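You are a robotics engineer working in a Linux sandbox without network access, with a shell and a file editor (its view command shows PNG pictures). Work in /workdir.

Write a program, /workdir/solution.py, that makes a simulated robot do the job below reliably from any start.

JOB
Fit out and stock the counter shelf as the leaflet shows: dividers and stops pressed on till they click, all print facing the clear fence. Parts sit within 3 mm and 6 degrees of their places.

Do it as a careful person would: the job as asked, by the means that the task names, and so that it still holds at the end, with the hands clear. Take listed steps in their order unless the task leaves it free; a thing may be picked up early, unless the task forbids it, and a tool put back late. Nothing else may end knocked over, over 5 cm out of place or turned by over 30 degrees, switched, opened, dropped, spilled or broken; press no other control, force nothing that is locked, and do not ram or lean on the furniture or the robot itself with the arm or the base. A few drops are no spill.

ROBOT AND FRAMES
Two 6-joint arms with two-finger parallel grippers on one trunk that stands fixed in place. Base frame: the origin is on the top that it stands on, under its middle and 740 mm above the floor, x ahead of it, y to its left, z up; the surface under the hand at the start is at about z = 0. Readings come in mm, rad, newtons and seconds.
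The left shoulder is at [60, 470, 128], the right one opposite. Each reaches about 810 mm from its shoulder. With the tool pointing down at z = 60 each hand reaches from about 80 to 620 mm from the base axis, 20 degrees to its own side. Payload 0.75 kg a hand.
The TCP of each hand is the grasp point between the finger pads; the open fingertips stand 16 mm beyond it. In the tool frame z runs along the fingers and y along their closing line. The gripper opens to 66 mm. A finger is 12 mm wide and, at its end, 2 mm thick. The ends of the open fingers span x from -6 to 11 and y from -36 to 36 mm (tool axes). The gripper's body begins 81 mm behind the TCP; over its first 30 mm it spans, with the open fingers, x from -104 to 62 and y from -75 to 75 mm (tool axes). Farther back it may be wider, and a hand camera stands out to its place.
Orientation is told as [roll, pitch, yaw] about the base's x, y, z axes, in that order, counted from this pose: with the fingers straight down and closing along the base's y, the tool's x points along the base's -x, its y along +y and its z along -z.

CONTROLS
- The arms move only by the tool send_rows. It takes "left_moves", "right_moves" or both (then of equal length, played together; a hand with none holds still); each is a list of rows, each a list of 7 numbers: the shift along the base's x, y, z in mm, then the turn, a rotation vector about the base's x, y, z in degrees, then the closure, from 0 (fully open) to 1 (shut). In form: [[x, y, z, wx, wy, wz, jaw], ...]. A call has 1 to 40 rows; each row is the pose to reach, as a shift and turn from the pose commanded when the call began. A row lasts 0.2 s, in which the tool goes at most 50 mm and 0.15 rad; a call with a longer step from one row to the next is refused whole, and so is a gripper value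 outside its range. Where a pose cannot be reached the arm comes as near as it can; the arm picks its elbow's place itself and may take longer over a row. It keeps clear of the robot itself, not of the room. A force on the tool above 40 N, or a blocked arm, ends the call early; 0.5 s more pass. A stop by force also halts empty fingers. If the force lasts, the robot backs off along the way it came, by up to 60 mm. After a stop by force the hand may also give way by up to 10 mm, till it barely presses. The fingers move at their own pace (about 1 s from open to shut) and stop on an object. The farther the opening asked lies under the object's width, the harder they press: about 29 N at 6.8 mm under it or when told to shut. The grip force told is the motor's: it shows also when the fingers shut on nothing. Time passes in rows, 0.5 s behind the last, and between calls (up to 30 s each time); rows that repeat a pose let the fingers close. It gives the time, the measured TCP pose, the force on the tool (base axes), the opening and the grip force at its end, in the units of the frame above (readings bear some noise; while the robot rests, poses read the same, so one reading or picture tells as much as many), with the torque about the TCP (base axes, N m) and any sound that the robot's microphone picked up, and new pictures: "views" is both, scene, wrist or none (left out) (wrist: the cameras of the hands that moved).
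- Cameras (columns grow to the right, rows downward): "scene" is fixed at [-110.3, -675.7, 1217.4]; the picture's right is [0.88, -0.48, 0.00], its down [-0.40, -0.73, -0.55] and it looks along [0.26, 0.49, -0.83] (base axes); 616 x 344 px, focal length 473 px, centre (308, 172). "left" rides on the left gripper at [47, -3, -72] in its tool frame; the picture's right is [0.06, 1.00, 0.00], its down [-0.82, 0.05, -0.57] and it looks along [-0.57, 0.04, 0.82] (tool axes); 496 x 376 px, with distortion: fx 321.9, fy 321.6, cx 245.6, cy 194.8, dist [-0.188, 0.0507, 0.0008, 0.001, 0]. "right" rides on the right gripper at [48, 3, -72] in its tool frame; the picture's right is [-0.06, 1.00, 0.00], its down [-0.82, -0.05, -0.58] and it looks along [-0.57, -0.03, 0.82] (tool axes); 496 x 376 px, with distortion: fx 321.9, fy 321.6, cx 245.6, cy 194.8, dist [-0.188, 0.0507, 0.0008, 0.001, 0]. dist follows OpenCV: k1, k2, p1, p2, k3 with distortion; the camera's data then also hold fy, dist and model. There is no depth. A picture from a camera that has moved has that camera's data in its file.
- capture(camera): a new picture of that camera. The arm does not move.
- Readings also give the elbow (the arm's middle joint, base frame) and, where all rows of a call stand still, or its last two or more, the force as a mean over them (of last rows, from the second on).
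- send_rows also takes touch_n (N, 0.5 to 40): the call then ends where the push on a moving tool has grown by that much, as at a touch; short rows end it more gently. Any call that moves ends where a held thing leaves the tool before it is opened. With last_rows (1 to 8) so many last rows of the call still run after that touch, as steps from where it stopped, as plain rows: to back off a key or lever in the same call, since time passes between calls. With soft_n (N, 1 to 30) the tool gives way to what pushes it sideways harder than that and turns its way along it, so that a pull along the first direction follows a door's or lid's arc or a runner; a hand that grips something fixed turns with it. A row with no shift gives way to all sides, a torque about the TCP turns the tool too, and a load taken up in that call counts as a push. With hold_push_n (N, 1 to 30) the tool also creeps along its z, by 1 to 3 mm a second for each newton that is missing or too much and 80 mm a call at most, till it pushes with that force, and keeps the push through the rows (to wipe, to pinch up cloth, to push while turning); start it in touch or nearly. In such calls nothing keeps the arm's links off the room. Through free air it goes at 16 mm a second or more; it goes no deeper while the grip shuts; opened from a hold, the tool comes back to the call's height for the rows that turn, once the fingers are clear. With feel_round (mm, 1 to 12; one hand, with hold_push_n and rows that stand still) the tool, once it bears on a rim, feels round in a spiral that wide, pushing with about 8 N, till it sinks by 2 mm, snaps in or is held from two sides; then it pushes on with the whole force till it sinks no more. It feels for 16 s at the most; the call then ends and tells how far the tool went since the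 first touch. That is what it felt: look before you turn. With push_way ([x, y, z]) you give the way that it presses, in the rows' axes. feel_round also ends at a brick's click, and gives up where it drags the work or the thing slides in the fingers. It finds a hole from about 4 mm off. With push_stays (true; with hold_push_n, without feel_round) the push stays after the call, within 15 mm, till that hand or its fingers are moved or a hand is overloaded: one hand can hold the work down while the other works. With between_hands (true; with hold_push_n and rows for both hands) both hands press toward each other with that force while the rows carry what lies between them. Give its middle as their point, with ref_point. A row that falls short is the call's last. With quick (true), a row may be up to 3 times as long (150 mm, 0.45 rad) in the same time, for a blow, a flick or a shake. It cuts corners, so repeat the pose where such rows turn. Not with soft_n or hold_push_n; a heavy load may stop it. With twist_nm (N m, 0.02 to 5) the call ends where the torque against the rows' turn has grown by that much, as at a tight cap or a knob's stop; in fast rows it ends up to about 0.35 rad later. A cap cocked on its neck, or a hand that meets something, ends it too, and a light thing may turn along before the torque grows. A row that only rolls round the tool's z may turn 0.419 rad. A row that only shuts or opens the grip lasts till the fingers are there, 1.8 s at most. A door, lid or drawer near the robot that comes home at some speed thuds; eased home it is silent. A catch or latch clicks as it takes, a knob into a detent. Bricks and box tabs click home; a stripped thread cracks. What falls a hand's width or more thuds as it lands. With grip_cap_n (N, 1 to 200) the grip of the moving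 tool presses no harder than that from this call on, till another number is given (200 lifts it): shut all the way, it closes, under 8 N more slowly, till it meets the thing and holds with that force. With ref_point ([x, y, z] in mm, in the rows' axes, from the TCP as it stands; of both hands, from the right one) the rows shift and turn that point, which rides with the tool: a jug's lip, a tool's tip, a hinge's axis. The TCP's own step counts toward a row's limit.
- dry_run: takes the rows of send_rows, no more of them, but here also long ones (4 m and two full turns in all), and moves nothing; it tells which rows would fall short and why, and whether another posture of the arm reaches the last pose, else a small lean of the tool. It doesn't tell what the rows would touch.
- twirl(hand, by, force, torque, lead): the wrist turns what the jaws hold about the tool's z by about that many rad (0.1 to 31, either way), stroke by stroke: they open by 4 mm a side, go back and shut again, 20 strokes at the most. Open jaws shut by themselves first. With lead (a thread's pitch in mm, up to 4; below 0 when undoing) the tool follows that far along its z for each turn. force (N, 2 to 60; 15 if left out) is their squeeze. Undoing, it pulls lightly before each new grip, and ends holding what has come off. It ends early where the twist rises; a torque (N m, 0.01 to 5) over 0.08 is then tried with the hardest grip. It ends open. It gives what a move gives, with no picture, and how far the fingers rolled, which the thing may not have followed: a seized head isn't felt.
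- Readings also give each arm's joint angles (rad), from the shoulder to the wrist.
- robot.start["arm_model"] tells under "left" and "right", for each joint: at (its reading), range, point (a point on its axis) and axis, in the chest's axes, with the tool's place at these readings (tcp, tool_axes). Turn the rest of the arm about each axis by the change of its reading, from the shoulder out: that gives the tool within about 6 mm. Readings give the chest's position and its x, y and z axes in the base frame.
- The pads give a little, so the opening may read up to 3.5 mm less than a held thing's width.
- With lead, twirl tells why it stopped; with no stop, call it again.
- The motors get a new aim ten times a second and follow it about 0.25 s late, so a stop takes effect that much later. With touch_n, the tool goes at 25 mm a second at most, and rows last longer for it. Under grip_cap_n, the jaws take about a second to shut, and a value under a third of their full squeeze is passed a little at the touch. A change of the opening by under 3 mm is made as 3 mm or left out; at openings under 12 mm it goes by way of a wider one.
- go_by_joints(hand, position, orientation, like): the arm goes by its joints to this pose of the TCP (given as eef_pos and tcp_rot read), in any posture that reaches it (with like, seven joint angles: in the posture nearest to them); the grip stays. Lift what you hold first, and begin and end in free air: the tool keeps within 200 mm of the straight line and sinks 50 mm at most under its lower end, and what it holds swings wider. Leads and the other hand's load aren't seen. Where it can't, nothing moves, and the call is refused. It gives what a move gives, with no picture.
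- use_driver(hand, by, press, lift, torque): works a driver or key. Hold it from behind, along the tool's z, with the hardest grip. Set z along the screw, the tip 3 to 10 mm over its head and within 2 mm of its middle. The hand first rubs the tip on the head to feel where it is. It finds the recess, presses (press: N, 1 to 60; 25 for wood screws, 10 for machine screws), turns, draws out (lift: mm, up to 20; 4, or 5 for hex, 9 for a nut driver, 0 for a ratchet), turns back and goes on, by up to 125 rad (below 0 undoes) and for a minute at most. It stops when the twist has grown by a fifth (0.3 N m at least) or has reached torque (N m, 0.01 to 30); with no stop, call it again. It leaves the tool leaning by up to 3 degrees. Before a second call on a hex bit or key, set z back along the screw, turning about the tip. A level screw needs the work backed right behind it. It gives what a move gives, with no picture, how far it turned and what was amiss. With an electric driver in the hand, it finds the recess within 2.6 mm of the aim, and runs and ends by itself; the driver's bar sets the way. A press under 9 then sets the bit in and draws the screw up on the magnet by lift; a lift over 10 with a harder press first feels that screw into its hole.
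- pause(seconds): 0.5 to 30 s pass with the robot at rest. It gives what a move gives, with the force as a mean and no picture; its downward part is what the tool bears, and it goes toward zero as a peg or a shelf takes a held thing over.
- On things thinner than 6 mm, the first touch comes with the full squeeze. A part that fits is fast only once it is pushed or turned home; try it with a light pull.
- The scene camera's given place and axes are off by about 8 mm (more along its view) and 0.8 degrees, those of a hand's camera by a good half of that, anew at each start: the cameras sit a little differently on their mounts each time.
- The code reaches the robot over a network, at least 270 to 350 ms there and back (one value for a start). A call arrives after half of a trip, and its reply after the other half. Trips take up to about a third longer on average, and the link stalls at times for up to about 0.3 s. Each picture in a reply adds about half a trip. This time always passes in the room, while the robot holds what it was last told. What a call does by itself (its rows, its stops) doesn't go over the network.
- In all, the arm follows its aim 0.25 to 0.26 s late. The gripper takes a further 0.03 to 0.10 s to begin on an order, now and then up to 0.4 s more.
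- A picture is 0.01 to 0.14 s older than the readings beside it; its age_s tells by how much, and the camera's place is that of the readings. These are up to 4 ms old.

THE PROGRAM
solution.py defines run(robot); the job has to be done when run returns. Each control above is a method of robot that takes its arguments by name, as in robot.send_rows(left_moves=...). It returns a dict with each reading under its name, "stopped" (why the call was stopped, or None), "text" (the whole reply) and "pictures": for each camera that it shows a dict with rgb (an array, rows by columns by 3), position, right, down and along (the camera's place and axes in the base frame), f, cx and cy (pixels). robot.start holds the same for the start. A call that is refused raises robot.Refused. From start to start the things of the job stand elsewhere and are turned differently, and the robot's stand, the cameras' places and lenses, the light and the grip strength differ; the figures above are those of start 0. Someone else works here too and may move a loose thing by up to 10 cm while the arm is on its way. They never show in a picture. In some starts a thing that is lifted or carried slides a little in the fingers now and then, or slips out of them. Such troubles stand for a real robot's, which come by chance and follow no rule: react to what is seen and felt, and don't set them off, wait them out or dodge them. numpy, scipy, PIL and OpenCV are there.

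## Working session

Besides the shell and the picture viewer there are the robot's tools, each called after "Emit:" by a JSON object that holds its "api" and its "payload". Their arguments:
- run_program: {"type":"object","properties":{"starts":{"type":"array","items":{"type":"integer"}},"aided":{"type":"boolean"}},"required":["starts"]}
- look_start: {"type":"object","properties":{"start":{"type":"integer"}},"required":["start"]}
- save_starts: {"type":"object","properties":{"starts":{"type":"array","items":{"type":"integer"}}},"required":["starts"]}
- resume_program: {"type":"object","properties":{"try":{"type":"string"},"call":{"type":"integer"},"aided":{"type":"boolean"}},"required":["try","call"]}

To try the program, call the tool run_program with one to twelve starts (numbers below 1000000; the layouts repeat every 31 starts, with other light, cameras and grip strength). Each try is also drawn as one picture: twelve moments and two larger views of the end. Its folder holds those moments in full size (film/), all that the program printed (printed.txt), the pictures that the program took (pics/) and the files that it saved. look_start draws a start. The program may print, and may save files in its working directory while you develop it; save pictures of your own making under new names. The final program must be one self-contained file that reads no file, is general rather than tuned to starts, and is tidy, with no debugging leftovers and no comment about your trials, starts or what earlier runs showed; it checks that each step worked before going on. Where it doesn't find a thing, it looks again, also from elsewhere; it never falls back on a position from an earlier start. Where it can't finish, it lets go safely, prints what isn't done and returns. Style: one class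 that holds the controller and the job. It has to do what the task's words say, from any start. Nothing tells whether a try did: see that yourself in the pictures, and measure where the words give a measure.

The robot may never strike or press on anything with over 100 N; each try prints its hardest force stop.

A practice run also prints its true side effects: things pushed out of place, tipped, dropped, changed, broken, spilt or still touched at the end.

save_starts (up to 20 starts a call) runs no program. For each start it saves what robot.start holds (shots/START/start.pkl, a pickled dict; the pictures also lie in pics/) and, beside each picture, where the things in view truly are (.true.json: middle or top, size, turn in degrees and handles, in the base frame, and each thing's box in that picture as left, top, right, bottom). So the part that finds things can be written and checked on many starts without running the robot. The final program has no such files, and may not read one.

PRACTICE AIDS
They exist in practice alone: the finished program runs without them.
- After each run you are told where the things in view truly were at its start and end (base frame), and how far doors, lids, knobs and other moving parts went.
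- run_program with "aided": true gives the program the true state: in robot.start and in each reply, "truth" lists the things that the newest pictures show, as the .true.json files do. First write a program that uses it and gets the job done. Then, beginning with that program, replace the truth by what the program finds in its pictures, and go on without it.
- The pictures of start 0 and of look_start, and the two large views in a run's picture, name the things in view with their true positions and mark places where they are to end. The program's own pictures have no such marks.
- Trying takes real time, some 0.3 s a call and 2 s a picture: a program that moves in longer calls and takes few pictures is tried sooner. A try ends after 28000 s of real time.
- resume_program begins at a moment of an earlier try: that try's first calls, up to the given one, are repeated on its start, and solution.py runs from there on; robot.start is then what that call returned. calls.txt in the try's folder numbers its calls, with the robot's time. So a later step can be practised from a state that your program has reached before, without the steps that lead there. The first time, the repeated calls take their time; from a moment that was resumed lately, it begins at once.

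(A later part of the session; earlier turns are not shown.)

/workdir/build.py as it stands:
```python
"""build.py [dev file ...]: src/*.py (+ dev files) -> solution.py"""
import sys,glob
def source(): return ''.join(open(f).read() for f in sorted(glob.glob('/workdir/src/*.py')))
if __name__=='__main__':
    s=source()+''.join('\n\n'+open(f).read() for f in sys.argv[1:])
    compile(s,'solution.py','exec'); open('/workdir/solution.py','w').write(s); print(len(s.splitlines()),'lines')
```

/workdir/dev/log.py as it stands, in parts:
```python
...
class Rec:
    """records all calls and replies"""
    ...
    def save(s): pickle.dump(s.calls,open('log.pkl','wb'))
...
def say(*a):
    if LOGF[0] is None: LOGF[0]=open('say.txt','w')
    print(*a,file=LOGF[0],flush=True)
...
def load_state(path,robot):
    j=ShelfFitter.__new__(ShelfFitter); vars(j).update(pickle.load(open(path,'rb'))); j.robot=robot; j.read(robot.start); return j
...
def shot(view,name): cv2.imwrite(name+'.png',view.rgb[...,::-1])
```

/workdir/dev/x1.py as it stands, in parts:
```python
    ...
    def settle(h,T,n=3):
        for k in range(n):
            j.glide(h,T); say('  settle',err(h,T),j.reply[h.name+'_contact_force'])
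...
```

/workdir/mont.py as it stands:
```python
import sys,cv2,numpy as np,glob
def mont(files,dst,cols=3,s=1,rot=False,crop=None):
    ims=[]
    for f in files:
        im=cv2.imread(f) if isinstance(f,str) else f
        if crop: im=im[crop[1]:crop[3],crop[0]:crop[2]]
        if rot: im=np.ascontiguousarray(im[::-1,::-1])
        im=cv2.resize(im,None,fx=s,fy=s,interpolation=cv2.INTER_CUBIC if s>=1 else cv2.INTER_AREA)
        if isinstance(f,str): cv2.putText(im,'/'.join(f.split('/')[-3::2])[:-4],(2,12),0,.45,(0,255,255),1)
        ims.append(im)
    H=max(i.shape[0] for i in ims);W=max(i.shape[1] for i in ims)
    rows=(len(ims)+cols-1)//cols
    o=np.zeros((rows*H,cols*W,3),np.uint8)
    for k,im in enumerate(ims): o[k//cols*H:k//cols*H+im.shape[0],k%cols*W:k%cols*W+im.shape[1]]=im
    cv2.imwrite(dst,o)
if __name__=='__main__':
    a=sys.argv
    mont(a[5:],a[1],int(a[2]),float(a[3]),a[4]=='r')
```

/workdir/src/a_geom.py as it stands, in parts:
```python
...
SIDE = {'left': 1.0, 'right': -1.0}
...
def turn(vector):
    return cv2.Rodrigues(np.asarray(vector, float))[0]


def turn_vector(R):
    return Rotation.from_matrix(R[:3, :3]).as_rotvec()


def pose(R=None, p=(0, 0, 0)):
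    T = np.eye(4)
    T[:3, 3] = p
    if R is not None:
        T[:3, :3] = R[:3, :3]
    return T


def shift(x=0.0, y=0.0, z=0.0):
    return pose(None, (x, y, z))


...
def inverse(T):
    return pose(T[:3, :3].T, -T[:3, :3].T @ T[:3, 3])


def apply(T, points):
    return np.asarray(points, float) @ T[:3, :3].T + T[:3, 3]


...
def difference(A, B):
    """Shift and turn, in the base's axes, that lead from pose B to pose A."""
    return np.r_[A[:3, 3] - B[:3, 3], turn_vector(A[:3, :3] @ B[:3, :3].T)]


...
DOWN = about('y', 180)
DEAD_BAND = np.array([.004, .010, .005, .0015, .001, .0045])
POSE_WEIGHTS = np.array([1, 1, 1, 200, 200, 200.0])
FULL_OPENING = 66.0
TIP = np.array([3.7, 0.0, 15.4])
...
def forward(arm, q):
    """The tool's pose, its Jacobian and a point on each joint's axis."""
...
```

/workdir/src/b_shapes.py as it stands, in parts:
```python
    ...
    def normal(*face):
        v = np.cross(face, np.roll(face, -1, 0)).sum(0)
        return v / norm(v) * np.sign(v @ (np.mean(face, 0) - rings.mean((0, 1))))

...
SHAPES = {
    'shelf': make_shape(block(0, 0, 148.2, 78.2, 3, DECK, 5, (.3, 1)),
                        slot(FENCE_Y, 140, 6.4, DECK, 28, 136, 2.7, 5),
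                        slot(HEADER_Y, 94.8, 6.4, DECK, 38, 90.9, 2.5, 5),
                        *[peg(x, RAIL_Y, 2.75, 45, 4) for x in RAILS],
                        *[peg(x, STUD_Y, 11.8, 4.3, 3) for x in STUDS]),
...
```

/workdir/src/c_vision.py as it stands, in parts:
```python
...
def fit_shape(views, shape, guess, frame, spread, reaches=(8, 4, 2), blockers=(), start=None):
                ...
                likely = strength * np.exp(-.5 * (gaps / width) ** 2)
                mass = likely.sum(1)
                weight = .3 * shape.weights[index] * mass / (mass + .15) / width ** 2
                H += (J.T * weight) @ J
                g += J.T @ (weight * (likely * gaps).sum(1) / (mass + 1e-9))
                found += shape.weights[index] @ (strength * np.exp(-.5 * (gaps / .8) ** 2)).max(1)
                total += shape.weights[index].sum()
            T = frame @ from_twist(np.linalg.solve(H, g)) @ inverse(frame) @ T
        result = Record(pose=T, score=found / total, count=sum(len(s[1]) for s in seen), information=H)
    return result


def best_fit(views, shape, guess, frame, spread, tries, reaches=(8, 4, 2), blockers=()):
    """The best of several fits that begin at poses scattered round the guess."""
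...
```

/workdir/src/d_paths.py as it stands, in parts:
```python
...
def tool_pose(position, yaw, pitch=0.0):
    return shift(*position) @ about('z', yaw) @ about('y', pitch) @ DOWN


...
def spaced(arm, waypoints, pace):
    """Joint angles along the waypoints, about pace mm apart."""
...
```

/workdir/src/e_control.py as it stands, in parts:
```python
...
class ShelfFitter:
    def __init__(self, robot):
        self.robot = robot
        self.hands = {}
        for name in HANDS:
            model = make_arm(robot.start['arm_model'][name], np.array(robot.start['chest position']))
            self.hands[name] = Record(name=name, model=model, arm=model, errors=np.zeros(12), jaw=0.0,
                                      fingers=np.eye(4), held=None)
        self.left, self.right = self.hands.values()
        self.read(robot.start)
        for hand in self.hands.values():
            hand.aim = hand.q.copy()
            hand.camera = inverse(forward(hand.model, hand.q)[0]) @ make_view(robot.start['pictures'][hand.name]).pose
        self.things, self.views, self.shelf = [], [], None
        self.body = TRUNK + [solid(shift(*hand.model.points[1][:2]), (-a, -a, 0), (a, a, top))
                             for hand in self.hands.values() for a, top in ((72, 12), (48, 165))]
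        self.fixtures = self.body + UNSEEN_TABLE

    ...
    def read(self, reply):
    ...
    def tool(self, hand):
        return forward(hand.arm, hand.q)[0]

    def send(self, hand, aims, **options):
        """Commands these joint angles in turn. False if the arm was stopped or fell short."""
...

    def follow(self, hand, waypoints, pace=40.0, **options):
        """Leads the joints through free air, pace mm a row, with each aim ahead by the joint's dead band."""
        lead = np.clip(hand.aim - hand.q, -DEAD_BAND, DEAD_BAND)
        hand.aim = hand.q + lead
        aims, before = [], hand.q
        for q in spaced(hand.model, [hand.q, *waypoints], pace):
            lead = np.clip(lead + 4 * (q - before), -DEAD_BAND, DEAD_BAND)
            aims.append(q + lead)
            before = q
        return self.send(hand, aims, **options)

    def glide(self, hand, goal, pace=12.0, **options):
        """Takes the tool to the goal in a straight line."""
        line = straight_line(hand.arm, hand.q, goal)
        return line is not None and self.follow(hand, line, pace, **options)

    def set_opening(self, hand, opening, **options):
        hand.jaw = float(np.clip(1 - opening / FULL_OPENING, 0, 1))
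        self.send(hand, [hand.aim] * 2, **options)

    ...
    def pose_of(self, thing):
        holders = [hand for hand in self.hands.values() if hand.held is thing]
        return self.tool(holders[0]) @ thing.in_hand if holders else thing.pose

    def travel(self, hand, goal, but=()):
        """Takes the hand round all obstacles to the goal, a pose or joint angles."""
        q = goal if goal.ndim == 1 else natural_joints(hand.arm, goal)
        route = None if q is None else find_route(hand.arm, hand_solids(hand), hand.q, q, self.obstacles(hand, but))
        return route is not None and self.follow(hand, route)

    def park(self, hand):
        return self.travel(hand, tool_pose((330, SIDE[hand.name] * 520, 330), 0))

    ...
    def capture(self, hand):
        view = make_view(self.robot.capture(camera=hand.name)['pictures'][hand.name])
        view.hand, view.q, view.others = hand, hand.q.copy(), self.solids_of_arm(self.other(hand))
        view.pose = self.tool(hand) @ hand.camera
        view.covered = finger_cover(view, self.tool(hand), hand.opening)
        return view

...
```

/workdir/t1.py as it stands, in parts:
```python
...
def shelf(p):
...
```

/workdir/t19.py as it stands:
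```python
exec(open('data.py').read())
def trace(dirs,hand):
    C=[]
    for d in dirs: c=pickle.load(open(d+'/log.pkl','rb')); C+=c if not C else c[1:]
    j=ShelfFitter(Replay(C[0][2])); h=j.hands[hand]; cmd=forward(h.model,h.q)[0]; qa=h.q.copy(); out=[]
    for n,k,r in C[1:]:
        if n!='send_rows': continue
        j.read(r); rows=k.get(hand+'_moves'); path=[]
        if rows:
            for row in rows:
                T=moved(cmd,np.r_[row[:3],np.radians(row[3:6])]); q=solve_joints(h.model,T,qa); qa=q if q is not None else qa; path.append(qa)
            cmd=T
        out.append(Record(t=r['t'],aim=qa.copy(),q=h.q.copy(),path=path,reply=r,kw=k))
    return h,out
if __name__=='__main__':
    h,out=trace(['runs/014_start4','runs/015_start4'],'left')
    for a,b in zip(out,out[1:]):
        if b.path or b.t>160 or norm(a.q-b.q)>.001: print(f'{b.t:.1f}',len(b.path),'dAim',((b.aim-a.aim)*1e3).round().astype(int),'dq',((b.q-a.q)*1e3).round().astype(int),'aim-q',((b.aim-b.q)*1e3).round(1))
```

```bash
cd /workdir && cat > dev/x2.py <<'E'
def run(robot):
    rec=Rec(robot); j=load_state('/workdir/runs/014_start4/state.pkl',rec); L,R=j.left,j.right
    try:
        h=L; j.travel(h,tool_pose((260,25,130),0)); j.send(h,[h.aim]*5); S=[j.shelf.pose]; ref=[]
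        def go(rows,**k):
            j.read(rec.send_rows(left_moves=[list(r)+[0] for r in rows],**k)); v=j.capture(h)
            f=best_fit([v],SHAPES['shelf'],S[0],S[0],(3,3,3,.01,.01,.01),1); S[0]=f.pose
            seen=j.shelf.pose@inverse(f.pose)@j.tool(h)
            if not ref: ref.extend([j.tool(h),seen])
            d=difference(j.tool(h),ref[0]); e=difference(seen,ref[1]); say(rows[-1],d[:3],d[3:]*1e3,'seen',e[:3],e[3:]*1e3,'diff',(e-d)[:3],(e-d)[3:]*1e3)
        for k in range(2): go([[0]*6])
        for k in range(12): go([[.3,0,0,0,0,0]])
        for k in range(8): go([[-1,0,0,0,0,0]])
        for k in range(6): go([[0,2,0,0,0,0]])
        for k in range(6): go([[0,-2,0,0,0,0]])
    finally: rec.save()
E
python3 build.py dev/log.py dev/x2.py
```

```text
1168 lines
```

Emit:
{"api": "resume_program", "payload": {"try": "014_start4", "call": 82}}

```text
start 4: the program crashed; ended at 189 s after 32 calls; force stops 0; side effects: none; picture: runs/018_start4/film.png
truly, at the start (base frame, mm): counter shelf middle [260.0, 0.0, 19.0], turned -90.0 degrees; front fence middle [414.0, -216.0, 25.0], turned -90.0 degrees; header board middle [462.0, -216.0, 76.0], turned -90.0 degrees; dish bar pack middle [346.0, -312.0, 34.0], turned 113.0 degrees; freshener pack middle [116.0, -179.0, 45.0], turned 161.0 degrees; rose soap pack middle [304.0, -202.0, 38.0], turned -175.0 degrees; lane divider middle [161.0, 215.0, 28.0], turned -88.0 degrees; lane divider middle [244.0, 253.0, 28.0], turned -92.0 degrees; lane divider middle [242.0, 304.0, 28.0], turned -96.0 degrees; lane divider middle [247.0, 383.0, 28.0], turned -81.0 degrees; back stop middle [470.0, 159.0, 6.0], turned 87.0 degrees; back stop middle [97.0, 264.0, 6.0], turned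 84.0 degrees; back stop middle [385.0, 183.0, 6.0], turned -145.0 degrees; panel holder middle [438.0, -216.0, 13.0], turned -90.0 degrees; counter shelf leaflet middle [612.0, 118.0, 133.0], turned -91.0 degrees; figure three tile middle [345.0, 493.0, 35.0], turned -90.0 degrees
truly, at the end (base frame, mm): counter shelf middle [260.0, 0.0, 19.0], turned -90.0 degrees; front fence middle [414.0, -216.0, 25.0], turned -90.0 degrees; header board middle [462.0, -216.0, 76.0], turned -90.0 degrees; dish bar pack middle [346.0, -312.0, 34.0], turned 113.0 degrees; freshener pack middle [116.0, -179.0, 45.0], turned 161.0 degrees; rose soap pack middle [304.0, -202.0, 38.0], turned -175.0 degrees; lane divider middle [161.0, 215.0, 28.0], turned -88.0 degrees; lane divider middle [244.0, 253.0, 28.0], turned -92.0 degrees; lane divider middle [242.0, 304.0, 28.0], turned -96.0 degrees; lane divider middle [247.0, 383.0, 28.0], turned -81.0 degrees; back stop middle [470.0, 159.0, 6.0], turned 87.0 degrees; back stop middle [97.0, 264.0, 6.0], turned 84.0 degrees; panel holder middle [438.0, -216.0, 13.0], turned -90.0 degrees; counter shelf leaflet middle [612.0, 118.0, 133.0], turned -91.0 degrees
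Traceback (most recent call last):
  File "solution.py", line 1165, in run
    for k in range(8): go([[-1,0,0,0,0,0]])
                       ~~^^^^^^^^^^^^^^^^^^
  File "solution.py", line 1162, in go
    d=difference(j.tool(h),ref[0]); e=difference(seen,ref[1]); say(rows[-1],d[:3],d[3:]*1e3,'seen',e[:3],e[3:]*1e3,'diff',(e-d)[:3],(e-d)[3:]*1e3)
                                      ~~~~~~~~~~^^^^^^^^^^^^^
  File "solution.py", line 62, in difference
    return np.r_[A[:3, 3] - B[:3, 3], turn_vector(A[:3, :3] @ B[:3, :3].T)]
                                      ~~~~~~~~~~~^^^^^^^^^^^^^^^^^^^^^^^^^
  File "solution.py", line 25, in turn_vector
    return Rotation.from_matrix(R[:3, :3]).as_rotvec()
           ~~~~~~~~~~~~~~~~~~~~^^^^^^^^^^^
  File "scipy/spatial/transform/_rotation.pyx", line 1143, in scipy.spatial.transform._rotation.Rotation.from_matrix
ValueError: Non-positive determinant (left-handed or null coordinate frame) in rotation matrix 0: [[0. 0. 0.]
 [0. 0. 0.]
 [0. 0. 0.]].
```

```bash
cd /workdir && cat runs/018_start4/say.txt
```

```text
[0, 0, 0, 0, 0, 0] [0. 0. 0.] [0. 0. 0.] seen [0. 0. 0.] [0. 0. 0.] diff [0. 0. 0.] [0. 0. 0.]
[0, 0, 0, 0, 0, 0] [ 0.1 -0.2  0.1] [-0.  0. -0.] seen [ 0.2 -0.2  0. ] [-0.3 -0.1  0.1] diff [ 0.  -0.  -0.1] [-0.3 -0.1  0.2]
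[0.3, 0, 0, 0, 0, 0] [ 0.2 -0.4  0.1] [-0.   0.  -0.1] seen [ 0.3 -0.3  0.1] [-0.8 -0.4  0.4] diff [ 0.1  0.1 -0. ] [-0.8 -0.4  0.4]
[0.3, 0, 0, 0, 0, 0] [ 0.9 -1.  -0.1] [-4.1 -1.9  0. ] seen [ 0.6 -0.9  0. ] [-3.6 -1.3  0.5] diff [-0.3  0.1  0.1] [0.5 0.5 0.5]
[0.3, 0, 0, 0, 0, 0] [ 1.  -1.  -0.2] [-4.1 -1.9  0. ] seen [ 0.7 -0.9 -0.1] [-3.3 -1.2  0.7] diff [-0.4  0.1  0.1] [0.8 0.6 0.7]
[0.3, 0, 0, 0, 0, 0] [ 1.1 -0.9 -0.3] [-4.1 -1.9  0. ] seen [ 0.7 -0.9 -0.1] [-3.4 -1.4  0.8] diff [-0.4  0.   0.2] [0.8 0.4 0.7]
[0.3, 0, 0, 0, 0, 0] [ 1.2 -0.9 -0.3] [-4.1 -1.9  0. ] seen [ 0.8 -0.9 -0.2] [-2.9 -1.5  1.1] diff [-0.4  0.   0.1] [1.2 0.4 1. ]
[0.3, 0, 0, 0, 0, 0] [ 1.8 -0.6 -0.3] [-2.1 -1.9  1. ] seen [ 1.6 -0.5 -0.3] [-2.7 -1.3  2.7] diff [-0.3  0.1  0.1] [-0.6  0.7  1.7]
[0.3, 0, 0, 0, 0, 0] [ 1.9 -0.5 -0.4] [-2.1 -2.   1. ] seen [ 1.7 -0.5 -0.3] [-3.  -1.   2.8] diff [-0.2  0.   0.1] [-0.9  1.   1.8]
[0.3, 0, 0, 0, 0, 0] [ 2.  -0.5 -0.4] [-2.2 -2.   1. ] seen [ 2.1 -0.6 -0.9] [-3.1  0.2  3. ] diff [ 0.1 -0.1 -0.5] [-0.9  2.2  2. ]
[0.3, 0, 0, 0, 0, 0] [ 2.6  0.2 -0.5] [-2.1 -2.   3.1] seen [  8.7  -4.8 -12.7] [19.3 30.2 12.8] diff [  6.   -5.  -12.2] [21.5 32.2  9.7]
[0.3, 0, 0, 0, 0, 0] [ 2.7  0.2 -0.6] [-2.1 -2.   3.1] seen [  8.2 -20.1 -45.2] [20.3 29.1 12.6] diff [  5.5 -20.3 -44.6] [22.5 31.1  9.6]
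[0.3, 0, 0, 0, 0, 0] [ 2.8  0.2 -0.6] [-2.1 -1.9  5.1] seen [   2.5  -26.4 -119.1] [20.4 29.1 14.6] diff [  -0.3  -26.6 -118.5] [22.5 31.1  9.6]
[0.3, 0, 0, 0, 0, 0] [ 2.9  0.2 -0.6] [-2.1 -1.9  5.1] seen [   2.4  -26.5 -121.2] [-6.   5.3 -0. ] diff [  -0.6  -26.7 -120.6] [-3.9  7.2 -5.1]
```

```bash
cd /workdir && python3 - <<'E'
s=open('src/a_geom.py').read()
s=s.replace('''def apply(T, points):''','''def rigid(T):
    return pose(turn(turn_vector(T)), T[:3, 3])


def apply(T, points):''')
s=s.replace("DEAD_BAND = np.array([.004, .010, .005, .0015, .001, .0045])","DEAD_BAND = np.array([.004, .0105, .0045, .0015, .001, .0045])")
open('src/a_geom.py','w').write(s)
s=open('src/c_vision.py').read()
s=s.replace("result = Record(pose=T, score=found","result = Record(pose=rigid(T), score=found")
open('src/c_vision.py','w').write(s)
s=open('src/e_control.py').read()
a=s.index('    def follow('); b=s.index('    def glide(')
s=s[:a]+'''    def follow(self, hand, waypoints, pace=40.0, **options):
        """Leads the joints along the waypoints, pace mm a row, with each aim ahead by the joint's dead band."""
        start, lead, aims = hand.q, hand.lead, []
        hand.aim, path = start + lead, spaced(hand.model, [start, *waypoints], pace)
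        for before, q in zip([start, *path], path):
            lead = np.clip(lead + 8 * (q - before), -DEAD_BAND, DEAD_BAND)
            aims.append(q + lead)
        done = self.send(hand, aims + aims[-1:], **options)
        slack = np.clip(hand.aim - hand.q, -.8 * DEAD_BAND, .8 * DEAD_BAND)
        stuck = (np.abs(hand.q - start) < .002) & (np.abs(path - start).max() < .3)
        hand.lead = np.where(stuck, slack, lead) if done else np.zeros(6)
        return done

'''+s[b:]
a=s.index('    def set_opening(')
s=s[:a]+'''    def settle(self, hand, goal, point=TIP, within=(.5, .5, 1.5, .012, .012, .006)):
        """Trims the joints till the point, given in the tool's frame, lies at its goal. The wrist does most."""
        for _ in range(8):
            T, J, _ = forward(hand.arm, hand.q)
            error = difference(goal @ shift(*point), T @ shift(*point)) / within
            if np.abs(error).max() < 1:
                return True
            J = np.vstack([J[:3] + np.cross(J[3:].T, T[:3, :3] @ point).T, J[3:]]) / np.array(within)[:, None]
            step = np.linalg.solve(J.T @ J + np.diag(1 / TRIM ** 2), J.T @ error)
            against = (step * hand.lead < 0) & (np.abs(step) < .35 * DEAD_BAND)
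            step = np.linalg.solve(J.T @ J + np.diag(1 / TRIM ** 2 + 1e9 * against), J.T @ error)
            if not self.follow(hand, [hand.q + step], 12):
                return False
        return False

'''+s[a:]
s=s.replace("fingers=np.eye(4), held=None)","lead=np.zeros(6), fingers=np.eye(4), held=None)")
open('src/e_control.py','w').write(s)
s=open('src/a_geom.py').read()
s=s.replace("POSE_WEIGHTS =","TRIM = np.array([.015, .008, .012, .03, .03, .03])\nPOSE_WEIGHTS =")
open('src/a_geom.py','w').write(s)
E
cat > dev/x2.py <<'E'
def run(robot):
    rec=Rec(robot); j=load_state('/workdir/runs/014_start4/state.pkl',rec); L,R=j.left,j.right
    L.lead=np.zeros(6); R.lead=np.zeros(6); rng=np.random.default_rng(1); P=np.array([0,0,45.])
    def err(h,T): d=difference(T@shift(*P),j.tool(h)@shift(*P)); return f'{d[:3]} {(d[3:]*1e3).round().astype(int)}'
    try:
        for h in (L,R):
            for k in range(6):
                T=tool_pose((rng.uniform(200,330),SIDE[h.name]*rng.uniform(-30,140),110),rng.uniform(-90,90))
                if not j.travel(h,shift(z=50)@T): continue
                say('travel',err(h,shift(z=50)@T)); j.glide(h,shift(z=8)@T); say('  glide',err(h,shift(z=8)@T))
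                for D in (shift(z=5),shift(*rng.normal(size=2)*1.2,4)):
                    n=len(rec.calls); ok=j.settle(h,D@T,P); say('  settle',ok,len(rec.calls)-n,err(h,D@T))
                T=shift(z=-5)@D@T; j.glide(h,T); say('  down',err(h,T))
            j.park(h)
    finally: rec.save()
E
python3 build.py dev/log.py dev/x2.py
```

```text
1189 lines
```

Emit:
{"api": "resume_program", "payload": {"try": "014_start4", "call": 82}}

```text
start 4: the program ran to its end; ended at 361 s after 139 calls; force stops 0; side effects: none; picture: runs/019_start4/film.png
truly, at the start (base frame, mm): counter shelf middle [260.0, 0.0, 19.0], turned -90.0 degrees; front fence middle [414.0, -216.0, 25.0], turned -90.0 degrees; header board middle [462.0, -216.0, 76.0], turned -90.0 degrees; dish bar pack middle [346.0, -312.0, 34.0], turned 113.0 degrees; freshener pack middle [116.0, -179.0, 45.0], turned 161.0 degrees; rose soap pack middle [304.0, -202.0, 38.0], turned -175.0 degrees; lane divider middle [161.0, 215.0, 28.0], turned -88.0 degrees; lane divider middle [244.0, 253.0, 28.0], turned -92.0 degrees; lane divider middle [242.0, 304.0, 28.0], turned -96.0 degrees; lane divider middle [247.0, 383.0, 28.0], turned -81.0 degrees; back stop middle [470.0, 159.0, 6.0], turned 87.0 degrees; back stop middle [97.0, 264.0, 6.0], turned 84.0 degrees; back stop middle [385.0, 183.0, 6.0], turned -145.0 degrees; panel holder middle [438.0, -216.0, 13.0], turned -90.0 degrees; counter shelf leaflet middle [612.0, 118.0, 133.0], turned -91.0 degrees; figure three tile middle [345.0, 493.0, 35.0], turned -90.0 degrees
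truly, at the end (base frame, mm): counter shelf middle [260.0, 0.0, 19.0], turned -90.0 degrees; front fence middle [414.0, -216.0, 25.0], turned -90.0 degrees; header board middle [462.0, -216.0, 76.0], turned -90.0 degrees; dish bar pack middle [346.0, -312.0, 34.0], turned 113.0 degrees; freshener pack middle [116.0, -179.0, 45.0], turned 161.0 degrees; rose soap pack middle [304.0, -202.0, 38.0], turned -175.0 degrees; lane divider middle [161.0, 215.0, 28.0], turned -88.0 degrees; lane divider middle [244.0, 253.0, 28.0], turned -92.0 degrees; lane divider middle [242.0, 304.0, 28.0], turned -96.0 degrees; lane divider middle [247.0, 383.0, 28.0], turned -81.0 degrees; back stop middle [470.0, 159.0, 6.0], turned 87.0 degrees; back stop middle [97.0, 264.0, 6.0], turned 84.0 degrees; back stop middle [385.0, 183.0, 6.0], turned -145.0 degrees; figure one tile middle [345.0, 541.0, 35.0], turned -90.0 degrees; figure three tile middle [345.0, 493.0, 35.0], turned -90.0 degrees; figure four tile middle [275.0, 517.0, 35.0], turned -90.0 degrees
```

```bash
cd /workdir && cat runs/019_start4/say.txt
```

```text
travel [ 3.5 -1.   2.8] [-4  2  1]
  glide [ 0.4 -0.8 -0.9] [-6 -5  5]
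  settle False 8 [ 0.  -0.1 -0.2] [-4 -2  9]
  settle True 1 [-0.4  0.3 -0.2] [-4 -5 -5]
  down [-0.5  0.3 -0.9] [ 0 -2  2]
travel [-0.1 -1.7 -0.6] [-17  11   2]
  glide [-1.   0.6  2.3] [ 1 -6 -1]
  settle True 5 [ 0.3  0.2 -0.2] [ -4 -11   0]
  settle True 2 [0.4 0.1 0.2] [-6 -6  3]
  down [ 1.1 -0.2  0.1] [-4 -5  5]
travel [ 1.4 -1.3  3.9] [-2 -3 -5]
  glide [-2.4  0.6 -2.9] [6 1 3]
  settle False 8 [0.4 0.6 0.6] [ 3  3 -3]
  settle True 0 [ 0.2 -0.  -0.4] [ 3  3 -3]
  down [ 0.1  0.7 -2.3] [ 6  3 -4]
travel [ 0.1 -0.1  2.9] [-15   2  11]
  glide [-1.9  0.5  1.4] [ 0  3 -4]
  settle True 1 [ 0.3 -0.1  1.1] [-2 -2 -2]
  settle True 1 [-0.  -0.4 -0.8] [ 0 -1 -2]
  down [ 0.9 -1.4  1.2] [-3  1  2]
travel [ 0.5 -0.1 -1.6] [-1  1 -1]
  glide [-0.1  0.  -1. ] [4 3 2]
  settle False 8 [-0.8  0.   1.7] [-1 -1  1]
  settle True 3 [-0.5  0.2  0.9] [ 4  3 -2]
  down [-0.5  1.1 -0.8] [4 1 4]
travel [-0.2  1.6  1.4] [ -1 -13  -6]
  glide [ 1.2 -1.1 -2.5] [-1 -1  6]
  settle True 4 [ 0.1  0.4 -0.1] [ 2 -8 -3]
  settle False 8 [ 1.  -0.8 -0.4] [-8 -9 -4]
  down [-1.1  1.5  0. ] [7 0 6]
travel [-0.7 -1.   4.9] [14  2  0]
  glide [-0.6  3.3 -0.8] [-3  3  1]
  settle True 6 [-0.   0.4  0.1] [ 1  0 -3]
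  settle False 8 [-0.6 -0.6  0.2] [ 2  0 -1]
  down [ 0.3 -0.9 -0.4] [-4 -2  1]
travel [-1.5  0.4 -0.7] [19 15  1]
  glide [-0.7  0.4 -0.8] [4 1 0]
  settle True 1 [ 0.4 -0.   0. ] [ 0 -4  1]
  settle False 8 [0.5 1.8 1. ] [13 -2  2]
  down [-0.7 -1.3  0.1] [-4  4 -4]
travel [ 0.2 -0.5  2.3] [13  6 -2]
  glide [-0.  -0.8 -2.9] [-8  2 -1]
  settle True 1 [-0.1  0.1 -0.5] [-1 -3 -3]
  settle False 8 [-0.9 -1.2  0.3] [ 2  3 -1]
  down [ 0.7 -2.2 -2.7] [-5 -2  0]
travel [-2.6  0.3 -0.2] [ 4  9 -2]
  glide [ 1.1  0.6 -0.2] [2 3 3]
  settle True 1 [ 0.4 -0.4 -0.4] [ 1 -3  0]
  settle True 5 [0.  0.1 0.5] [ 2 -2  0]
  down [-1.3 -1.9 -3.2] [-8  3  0]
travel [1.3 2.2 5.7] [ 30 -36   7]
  glide [-0.5 -0.1  1.7] [-3  0 -6]
  settle True 1 [-0.4 -0.4 -0.7] [-7  4  5]
  settle True 4 [-0.4  0.1 -0.4] [-10   2   0]
  down [-0.9 -0.3 -2.6] [-3  9  2]
travel [ 1.7 -0.7 -0.9] [ -4 -17   0]
  glide [ 0.1  0.9 -1.4] [1 1 5]
  settle True 1 [-0.1  0.1  1. ] [ 2 -1 -5]
  settle False 8 [-0.2  0.9 -0.2] [12 -2 -4]
  down [ 0.7 -1.7  0.1] [-3 -2  4]
```

```bash
cd /workdir && head -3 runs/015_start4/calls.txt; tail -9 runs/015_start4/calls.txt
cat > dev/x3.py <<'E'
def run(robot):
    rec=Rec(robot); j=load_state('/workdir/runs/015_start4/state.pkl',rec); L,R=j.left,j.right
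    L.lead=np.zeros(6); R.lead=np.zeros(6); th=L.held; P=th.in_hand[:3,3]
    def st(tag):
        d=difference(j.pose_of(th),j.goal); r=j.reply
        say(tag,f"t{r['t']}",d[:3],np.degrees(d[3:]),'F',r['left_contact_force'],'stopped',r['stopped'],[l for l in r['text'].split('\n') if not l.startswith(('left','right','chest','t:'))])
    try:
        T=j.goal@inverse(th.in_hand); st('begin')
        j.glide(L,shift(z=13)@T); j.settle(L,shift(z=11)@T,P); st('hover')
        for k in range(8):
            j.read(rec.send_rows(left_moves=[[0,0,-3,0,0,0,1]]*2)); st('down 3')
        v=j.capture(R); shot(v,'b0')
        for k in range(3):
            j.read(rec.send_rows(left_moves=[[0,0,0,0,0,0,1]]*6,hold_push_n=10+10*k)); st('push')
        v=j.capture(R); shot(v,'b1')
        j.read(rec.send_rows(left_moves=[[0,0,0,0,0,0,1]]*3)); st('rest')
        for k in range(5):
            j.read(rec.send_rows(left_moves=[[0,0,4,0,0,0,1]]*2)); st('up 4')
        v=j.capture(R); shot(v,'b2')
    finally: rec.save()
E
python3 build.py dev/log.py dev/x3.py
```

```text
1 2.5 s send_rows
2 6.4 s send_rows
3 8.1 s send_rows
101 185.6 s send_rows
102 186.6 s send_rows
103 187.7 s send_rows
104 188.0 s capture
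105 192.6 s send_rows
106 192.9 s capture
107 195.8 s send_rows
108 196.9 s send_rows
109 197.2 s capture
1194 lines
```

Emit:
{"api": "resume_program", "payload": {"try": "015_start4", "call": 109}}

```text
start 4: the program ran to its end; ended at 234 s after 29 calls; force stops 0; side effects: ln divider1 is still touched; picture: runs/020_start4/film.png
truly, at the start (base frame, mm): counter shelf middle [260.0, 0.0, 19.0], turned -90.0 degrees; front fence middle [414.0, -216.0, 25.0], turned -90.0 degrees; header board middle [462.0, -216.0, 76.0], turned -90.0 degrees; dish bar pack middle [346.0, -312.0, 34.0], turned 113.0 degrees; freshener pack middle [116.0, -179.0, 45.0], turned 161.0 degrees; rose soap pack middle [304.0, -202.0, 38.0], turned -175.0 degrees; lane divider middle [161.0, 215.0, 28.0], turned -88.0 degrees; lane divider middle [244.0, 253.0, 28.0], turned -92.0 degrees; lane divider middle [242.0, 304.0, 28.0], turned -96.0 degrees; lane divider middle [247.0, 383.0, 28.0], turned -81.0 degrees; back stop middle [470.0, 159.0, 6.0], turned 87.0 degrees; back stop middle [97.0, 264.0, 6.0], turned 84.0 degrees; back stop middle [385.0, 183.0, 6.0], turned -145.0 degrees; panel holder middle [438.0, -216.0, 13.0], turned -90.0 degrees; counter shelf leaflet middle [612.0, 118.0, 133.0], turned -91.0 degrees; figure three tile middle [345.0, 493.0, 35.0], turned -90.0 degrees
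truly, at the end (base frame, mm): counter shelf middle [260.0, 0.0, 19.0], turned -90.0 degrees; front fence middle [414.0, -216.0, 25.0], turned -90.0 degrees; header board middle [462.0, -216.0, 76.0], turned -90.0 degrees; dish bar pack middle [346.0, -312.0, 34.0], turned 113.0 degrees; freshener pack middle [116.0, -179.0, 45.0], turned 161.0 degrees; rose soap pack middle [304.0, -202.0, 38.0], turned -175.0 degrees; lane divider middle [161.0, 215.0, 28.0], turned -88.0 degrees; lane divider middle [261.0, 18.0, 53.0], turned -90.0 degrees; lane divider middle [242.0, 304.0, 28.0], turned -96.0 degrees; lane divider middle [247.0, 383.0, 28.0], turned -81.0 degrees; back stop middle [470.0, 159.0, 6.0], turned 87.0 degrees; back stop middle [97.0, 264.0, 6.0], turned 84.0 degrees; back stop middle [385.0, 183.0, 6.0], turned -145.0 degrees; panel holder middle [438.0, -216.0, 13.0], turned -90.0 degrees; counter shelf leaflet middle [612.0, 118.0, 133.0], turned -91.0 degrees
```

```bash
cd /workdir && cat runs/020_start4/say.txt; python3 mont.py v/m.png 3 1 r runs/020_start4/b?.png
```

```text
begin t197.2 [-0.9  1.9 10.8] [ 0.6 -0.  -0.1] F [-0.7, -1.0, -2.0] stopped None ['taken']
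hover t208.5 [-1.   1.   9.9] [0.4 0.1 0.2] F [-1.9, 3.4, -0.3] stopped None []
down 3 t209.8 [-0.5  0.2  8.8] [ 0.3 -0.   0.2] F [-2.0, 3.4, 0.6] stopped None []
down 3 t211.0 [-0.1 -1.8  7.3] [ 0.  -0.1  0.3] F [0.6, -0.4, 0.7] stopped None []
down 3 t212.3 [ 0.7 -3.   7. ] [-0.3 -0.3  0.3] F [0.9, -0.3, 6.6] stopped None []
down 3 t213.5 [ 0.4 -3.5  6.7] [-0.5 -0.3  0.3] F [-0.8, -0.6, 11.1] stopped None []
down 3 t214.8 [ 0.5 -4.   6.6] [-0.6 -0.4  0.3] F [-1.2, 1.5, 12.9] stopped None []
down 3 t216.0 [ 0.8 -4.7  6.7] [-1.  -0.5  0.3] F [-2.1, 1.6, 15.9] stopped None []
down 3 t217.2 [ 0.7 -6.1  6.5] [-1.3 -0.6  0.3] F [-1.5, 2.4, 17.5] stopped None []
down 3 t218.5 [ 0.6 -7.   6.5] [-1.6 -0.7  0.2] F [-1.1, 1.7, 17.6] stopped None []
push t221.0 [ 0.5 -3.8  6.5] [-0.9 -0.7  0.2] F [0.2, 2.4, 7.8] stopped None []
push t223.1 [ 1.  -8.5  6.2] [-1.9 -1.   0.2] F [-2.1, 2.6, 20.4] stopped None []
push t225.1 [  1.  -13.5   5.6] [-3.2 -1.3  0.2] F [-1.7, 2.7, 31.5] stopped None []
rest t227.1 [  1.2 -13.7   5.5] [-3.2 -1.4  0.2] F [-1.0, 2.5, 30.8] stopped None []
up 4 t228.3 [  1.3 -13.    5.7] [-3.1 -1.4  0.2] F [-2.1, 2.9, 28.0] stopped None []
up 4 t229.5 [  1.4 -11.5   5.6] [-2.8 -1.3  0.2] F [-1.3, 2.8, 22.9] stopped None []
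up 4 t230.8 [ 1.2 -9.1  5.8] [-2.3 -1.1  0.3] F [-0.1, 2.3, 19.9] stopped None []
up 4 t232.0 [ 1.2 -7.9  6. ] [-2.1 -1.1  0.3] F [0.0, 2.9, 15.0] stopped None []
up 4 t233.2 [ 1.2 -7.2  6.1] [-1.8 -1.   0.3] F [-0.9, 0.7, 12.3] stopped None []
```

View /workdir/v/m.png

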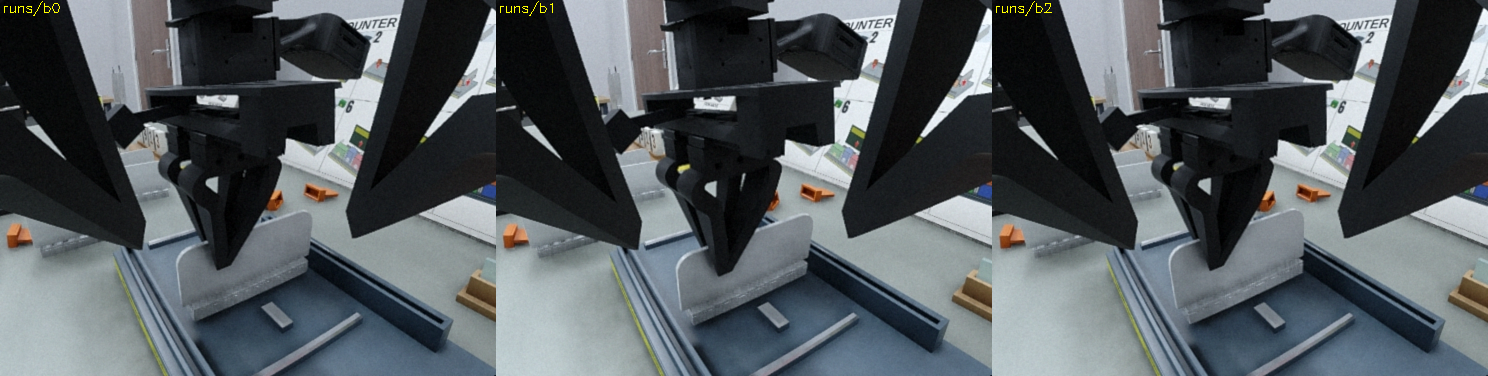

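```bash
cd /workdir && cat > t21.py <<'E'
exec(open('t19.py').read().split("if __name__")[0])
h,out=trace(['runs/014_start4','runs/015_start4','runs/020_start4'],'left')
rows=[]
for o in out:
    if o.t>197:
        T,J,_=forward(h.model,o.q); r=o.reply; W=np.r_[np.array(r['left_contact_force'])/1000,r['left_moment']]; tau=J.T@W
        print(f'{o.t:.1f}',((o.aim-o.q)*1e3).round(0),(tau).round(2).tolist(),r['left_contact_force'],r['left_moment'],'push' if 'hold_push_n' in o.kw else '')
        if o.t<219: rows.append(((o.aim-o.q),tau))
E,Tq=np.array([r[0] for r in rows]),np.array([r[1] for r in rows])
for k in range(6): print(k,np.polyfit(E[:,k],Tq[:,k],1),np.corrcoef(E[:,k],Tq[:,k])[0,1])
E
python3 t21.py
```

```text
198.7 [ -6. -18. -22.   9.   7.  -6.] [-0.3, 0.87, 0.27, -0.12, -0.2, 0.02] [0.9, -0.7, -1.9] [0.0, -0.03, 0.02] 
199.9 [ -6.   9. -13.   5.   8.   1.] [0.3, -0.32, -0.74, 0.11, -0.38, -0.02] [0.3, -2.3, 0.6] [0.06, 0.04, -0.02] 
201.1 [ -6.  13. -11.   4.   6.  -6.] [-0.08, -0.5, -0.61, 0.05, -0.25, 0.06] [0.5, -1.1, 0.9] [-0.03, 0.05, 0.06] 
202.4 [ -6.  13. -14.   8.   8.  -3.] [0.12, 0.06, 0.04, -0.0, 0.05, -0.06] [-0.1, -0.1, 0.0] [0.06, 0.01, -0.06] 
203.6 [ -5.  12. -27.   4.  11.  -5.] [0.21, 0.51, 1.16, 0.15, 0.67, 0.07] [-1.8, 2.9, -0.7] [0.0, 0.0, 0.07] 
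204.8 [  2.  10. -22.   8.   5.  -1.] [0.08, 0.31, 1.26, 0.05, 0.81, -0.03] [-1.7, 3.9, -0.3] [-0.04, 0.0, -0.03] 
206.1 [  1.  12. -21.  12.   8.  -7.] [-0.39, 0.39, 1.01, -0.13, 0.65, 0.07] [-0.5, 3.0, -0.4] [0.06, -0.02, 0.07] 
207.3 [  2.  12. -21.   4.   9.   5.] [0.01, 0.22, 0.71, 0.02, 0.46, -0.03] [-0.8, 2.1, -0.2] [0.0, 0.03, -0.03] 
208.5 [  1.  12. -26.   3.   8.   3.] [0.31, 0.3, 1.15, 0.12, 0.73, -0.07] [-1.9, 3.4, -0.3] [-0.04, 0.01, -0.07] 
209.8 [  1.  12. -19.   4.   4.   2.] [0.32, -0.07, 0.96, 0.14, 0.8, -0.04] [-2.0, 3.4, 0.6] [0.01, 0.03, -0.04] 
211.0 [  0.  12. -14.   4.   5.   0.] [-0.18, -0.34, -0.34, -0.04, -0.09, -0.02] [0.6, -0.4, 0.7] [0.01, 0.06, -0.02] 
212.3 [ -0.  15. -10.   5.   4.  -0.] [-0.34, -3.13, -1.97, -0.12, -0.02, -0.01] [0.9, -0.3, 6.6] [0.07, 0.11, -0.01] 
213.5 [-0. 18. -7.  3. -1.  1.] [0.48, -5.14, -3.02, 0.14, 0.19, -0.02] [-0.8, -0.6, 11.1] [0.23, 0.13, -0.01] 
214.8 [-1. 22. -3.  4. -6. -0.] [0.26, -5.83, -2.87, 0.06, 0.68, -0.0] [-1.2, 1.5, 12.9] [0.3, 0.16, 0.01] 
216.0 [-0. 29. -4.  3. -4.  1.] [0.71, -7.17, -3.53, 0.25, 0.83, -0.06] [-2.1, 1.6, 15.9] [0.37, 0.27, -0.05] 
217.2 [-2. 33. -1.  4. -5. -1.] [0.25, -7.96, -3.87, 0.02, 0.9, -0.02] [-1.5, 2.4, 17.5] [0.38, 0.19, -0.01] 
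218.5 [-3. 38.  0.  3. -6.  1.] [0.21, -8.07, -4.16, 0.01, 0.7, -0.03] [-1.1, 1.7, 17.6] [0.36, 0.2, -0.02] 
221.0 [ -2.  38.   0.   7. -18.   1.] [-0.48, -3.65, -1.62, -0.33, 0.43, -0.04] [0.2, 2.4, 7.8] [0.04, -0.06, -0.04] push
223.1 [-4. 38. -2.  5.  2. -0.] [0.49, -9.35, -4.61, -0.07, 0.95, -0.03] [-2.1, 2.6, 20.4] [0.47, 0.05, -0.01] push
225.1 [-6. 41. -9.  2. 30. -2.] [0.25, -14.68, -7.8, -0.02, 0.92, 0.02] [-1.7, 2.7, 31.5] [0.6, 0.3, 0.04] push
227.1 [-6. 40. -9.  3. 31. -3.] [-0.04, -14.37, -7.73, -0.14, 0.84, 0.03] [-1.0, 2.5, 30.8] [0.6, 0.28, 0.05] 
228.3 [ -6.  37. -16.   4.  41.  -3.] [0.36, -13.16, -6.89, 0.04, 0.8, 0.07] [-2.1, 2.9, 28.0] [0.39, 0.19, 0.08] 
229.5 [ -5.  32. -23.   4.  46.  -2.] [0.03, -10.84, -5.65, -0.12, 0.62, 0.05] [-1.3, 2.8, 22.9] [0.23, 0.07, 0.06] 
230.8 [ -4.  28. -28.   5.  47.  -4.] [-0.45, -9.49, -5.1, -0.28, 0.4, 0.07] [-0.1, 2.3, 19.9] [0.13, 0.02, 0.08] 
232.0 [ -3.  24. -35.   6.  53.  -4.] [-0.62, -7.15, -3.59, -0.31, 0.46, 0.09] [0.0, 2.9, 15.0] [0.04, -0.02, 0.09] 
233.2 [ -3.  18. -38.   6.  57.  -4.] [0.2, -6.01, -3.39, 0.02, 0.05, 0.08] [-0.9, 0.7, 12.3] [-0.05, -0.05, 0.08] 
0 [4.7 0.1] 0.04779717168686427
1 [-223.3    1.2] -0.8129933985803827
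2 [-213.8   -3.8] -0.9618607528904699
3 [-27.1   0.2] -0.6496353989102184
4 [-30.8   0.5] -0.3960129784091689
5 [-9.6 -0. ] -0.7689598265693861
```

```bash
cd /workdir && cat > dev/x2.py <<'E'
def run(robot):
    rec=Rec(robot); j=load_state('/workdir/runs/014_start4/state.pkl',rec); L,R=j.left,j.right
    L.lead=np.zeros(6); R.lead=np.zeros(6); out=[]
    try:
        for h,p in ((L,(400,300)),(R,(200,-330)),(R,(420,0))):
            T=tool_pose((*p,TIP[2]),0); j.set_opening(h,0)
            if not j.travel(h,shift(z=50)@T): say('no'); continue
            j.glide(h,shift(z=8)@T); j.settle(h,shift(z=4)@T); seq=[]
            def go(d,tag):
                j.send(h,[h.aim+d]*2); r=j.reply; Tn,J,_=forward(h.model,h.q); tau=J.T@np.r_[np.array(r[h.name+'_contact_force'])/1000,r[h.name+'_moment']]
                seq.append((tag,h.aim-h.q,tau,h.q.copy())); say(tag,difference(j.tool(h),T)[:3],r[h.name+'_contact_force'],((h.aim-h.q)*1e3).round(),tau.round(2).tolist())
            J=forward(h.model,h.q)[1]; K=np.array([300,300,270,80,80,80.])
            for k in range(4): j.glide(h,shift(z=2-2*k)@T); say('z',2-2*k,difference(j.tool(h),T)[:3],j.reply[h.name+'_contact_force'])
            F=lambda *f:J[:3].T@np.array(f)/1000/K
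            for k in range(5): go(F(0,0,-4),'down')
            for ax in (0,1):
                for s in (1,1,-1,-1,-1,-1,1,1): go(F(*np.eye(3)[ax]*s*4),'xy'[ax])
            for k in range(6): go(F(0,0,4),'up')
            out.append(seq); j.glide(h,shift(z=60)@T)
            if h is L: j.park(h)
        pickle.dump(out,open('k.pkl','wb'))
    finally: rec.save()
E
python3 build.py dev/log.py dev/x2.py
```

```text
1196 lines
```

Emit:
{"api": "resume_program", "payload": {"try": "014_start4", "call": 82}}

```text
start 4: the program ran to its end; ended at 262 s after 74 calls; force stops 3, the hardest at 44 N; side effects: none; picture: runs/021_start4/film.png
truly, at the start (base frame, mm): counter shelf middle [260.0, 0.0, 19.0], turned -90.0 degrees; front fence middle [414.0, -216.0, 25.0], turned -90.0 degrees; header board middle [462.0, -216.0, 76.0], turned -90.0 degrees; dish bar pack middle [346.0, -312.0, 34.0], turned 113.0 degrees; freshener pack middle [116.0, -179.0, 45.0], turned 161.0 degrees; rose soap pack middle [304.0, -202.0, 38.0], turned -175.0 degrees; lane divider middle [161.0, 215.0, 28.0], turned -88.0 degrees; lane divider middle [244.0, 253.0, 28.0], turned -92.0 degrees; lane divider middle [242.0, 304.0, 28.0], turned -96.0 degrees; lane divider middle [247.0, 383.0, 28.0], turned -81.0 degrees; back stop middle [470.0, 159.0, 6.0], turned 87.0 degrees; back stop middle [97.0, 264.0, 6.0], turned 84.0 degrees; back stop middle [385.0, 183.0, 6.0], turned -145.0 degrees; panel holder middle [438.0, -216.0, 13.0], turned -90.0 degrees; counter shelf leaflet middle [612.0, 118.0, 133.0], turned -91.0 degrees; figure three tile middle [345.0, 493.0, 35.0], turned -90.0 degrees
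truly, at the end (base frame, mm): counter shelf middle [260.0, 0.0, 19.0], turned -90.0 degrees; front fence middle [414.0, -216.0, 25.0], turned -90.0 degrees; header board middle [462.0, -216.0, 76.0], turned -90.0 degrees; dish bar pack middle [346.0, -312.0, 34.0], turned 113.0 degrees; freshener pack middle [116.0, -179.0, 45.0], turned 161.0 degrees; rose soap pack middle [304.0, -202.0, 38.0], turned -175.0 degrees; lane divider middle [161.0, 215.0, 28.0], turned -88.0 degrees; lane divider middle [244.0, 253.0, 28.0], turned -92.0 degrees; lane divider middle [242.0, 304.0, 28.0], turned -96.0 degrees; lane divider middle [247.0, 383.0, 28.0], turned -81.0 degrees; back stop middle [470.0, 159.0, 6.0], turned 87.0 degrees; back stop middle [97.0, 264.0, 6.0], turned 84.0 degrees; back stop middle [385.0, 183.0, 6.0], turned -145.0 degrees; panel holder middle [438.0, -216.0, 13.0], turned -90.0 degrees; figure one tile middle [345.0, 541.0, 35.0], turned -90.0 degrees; figure three tile middle [345.0, 493.0, 35.0], turned -90.0 degrees
```

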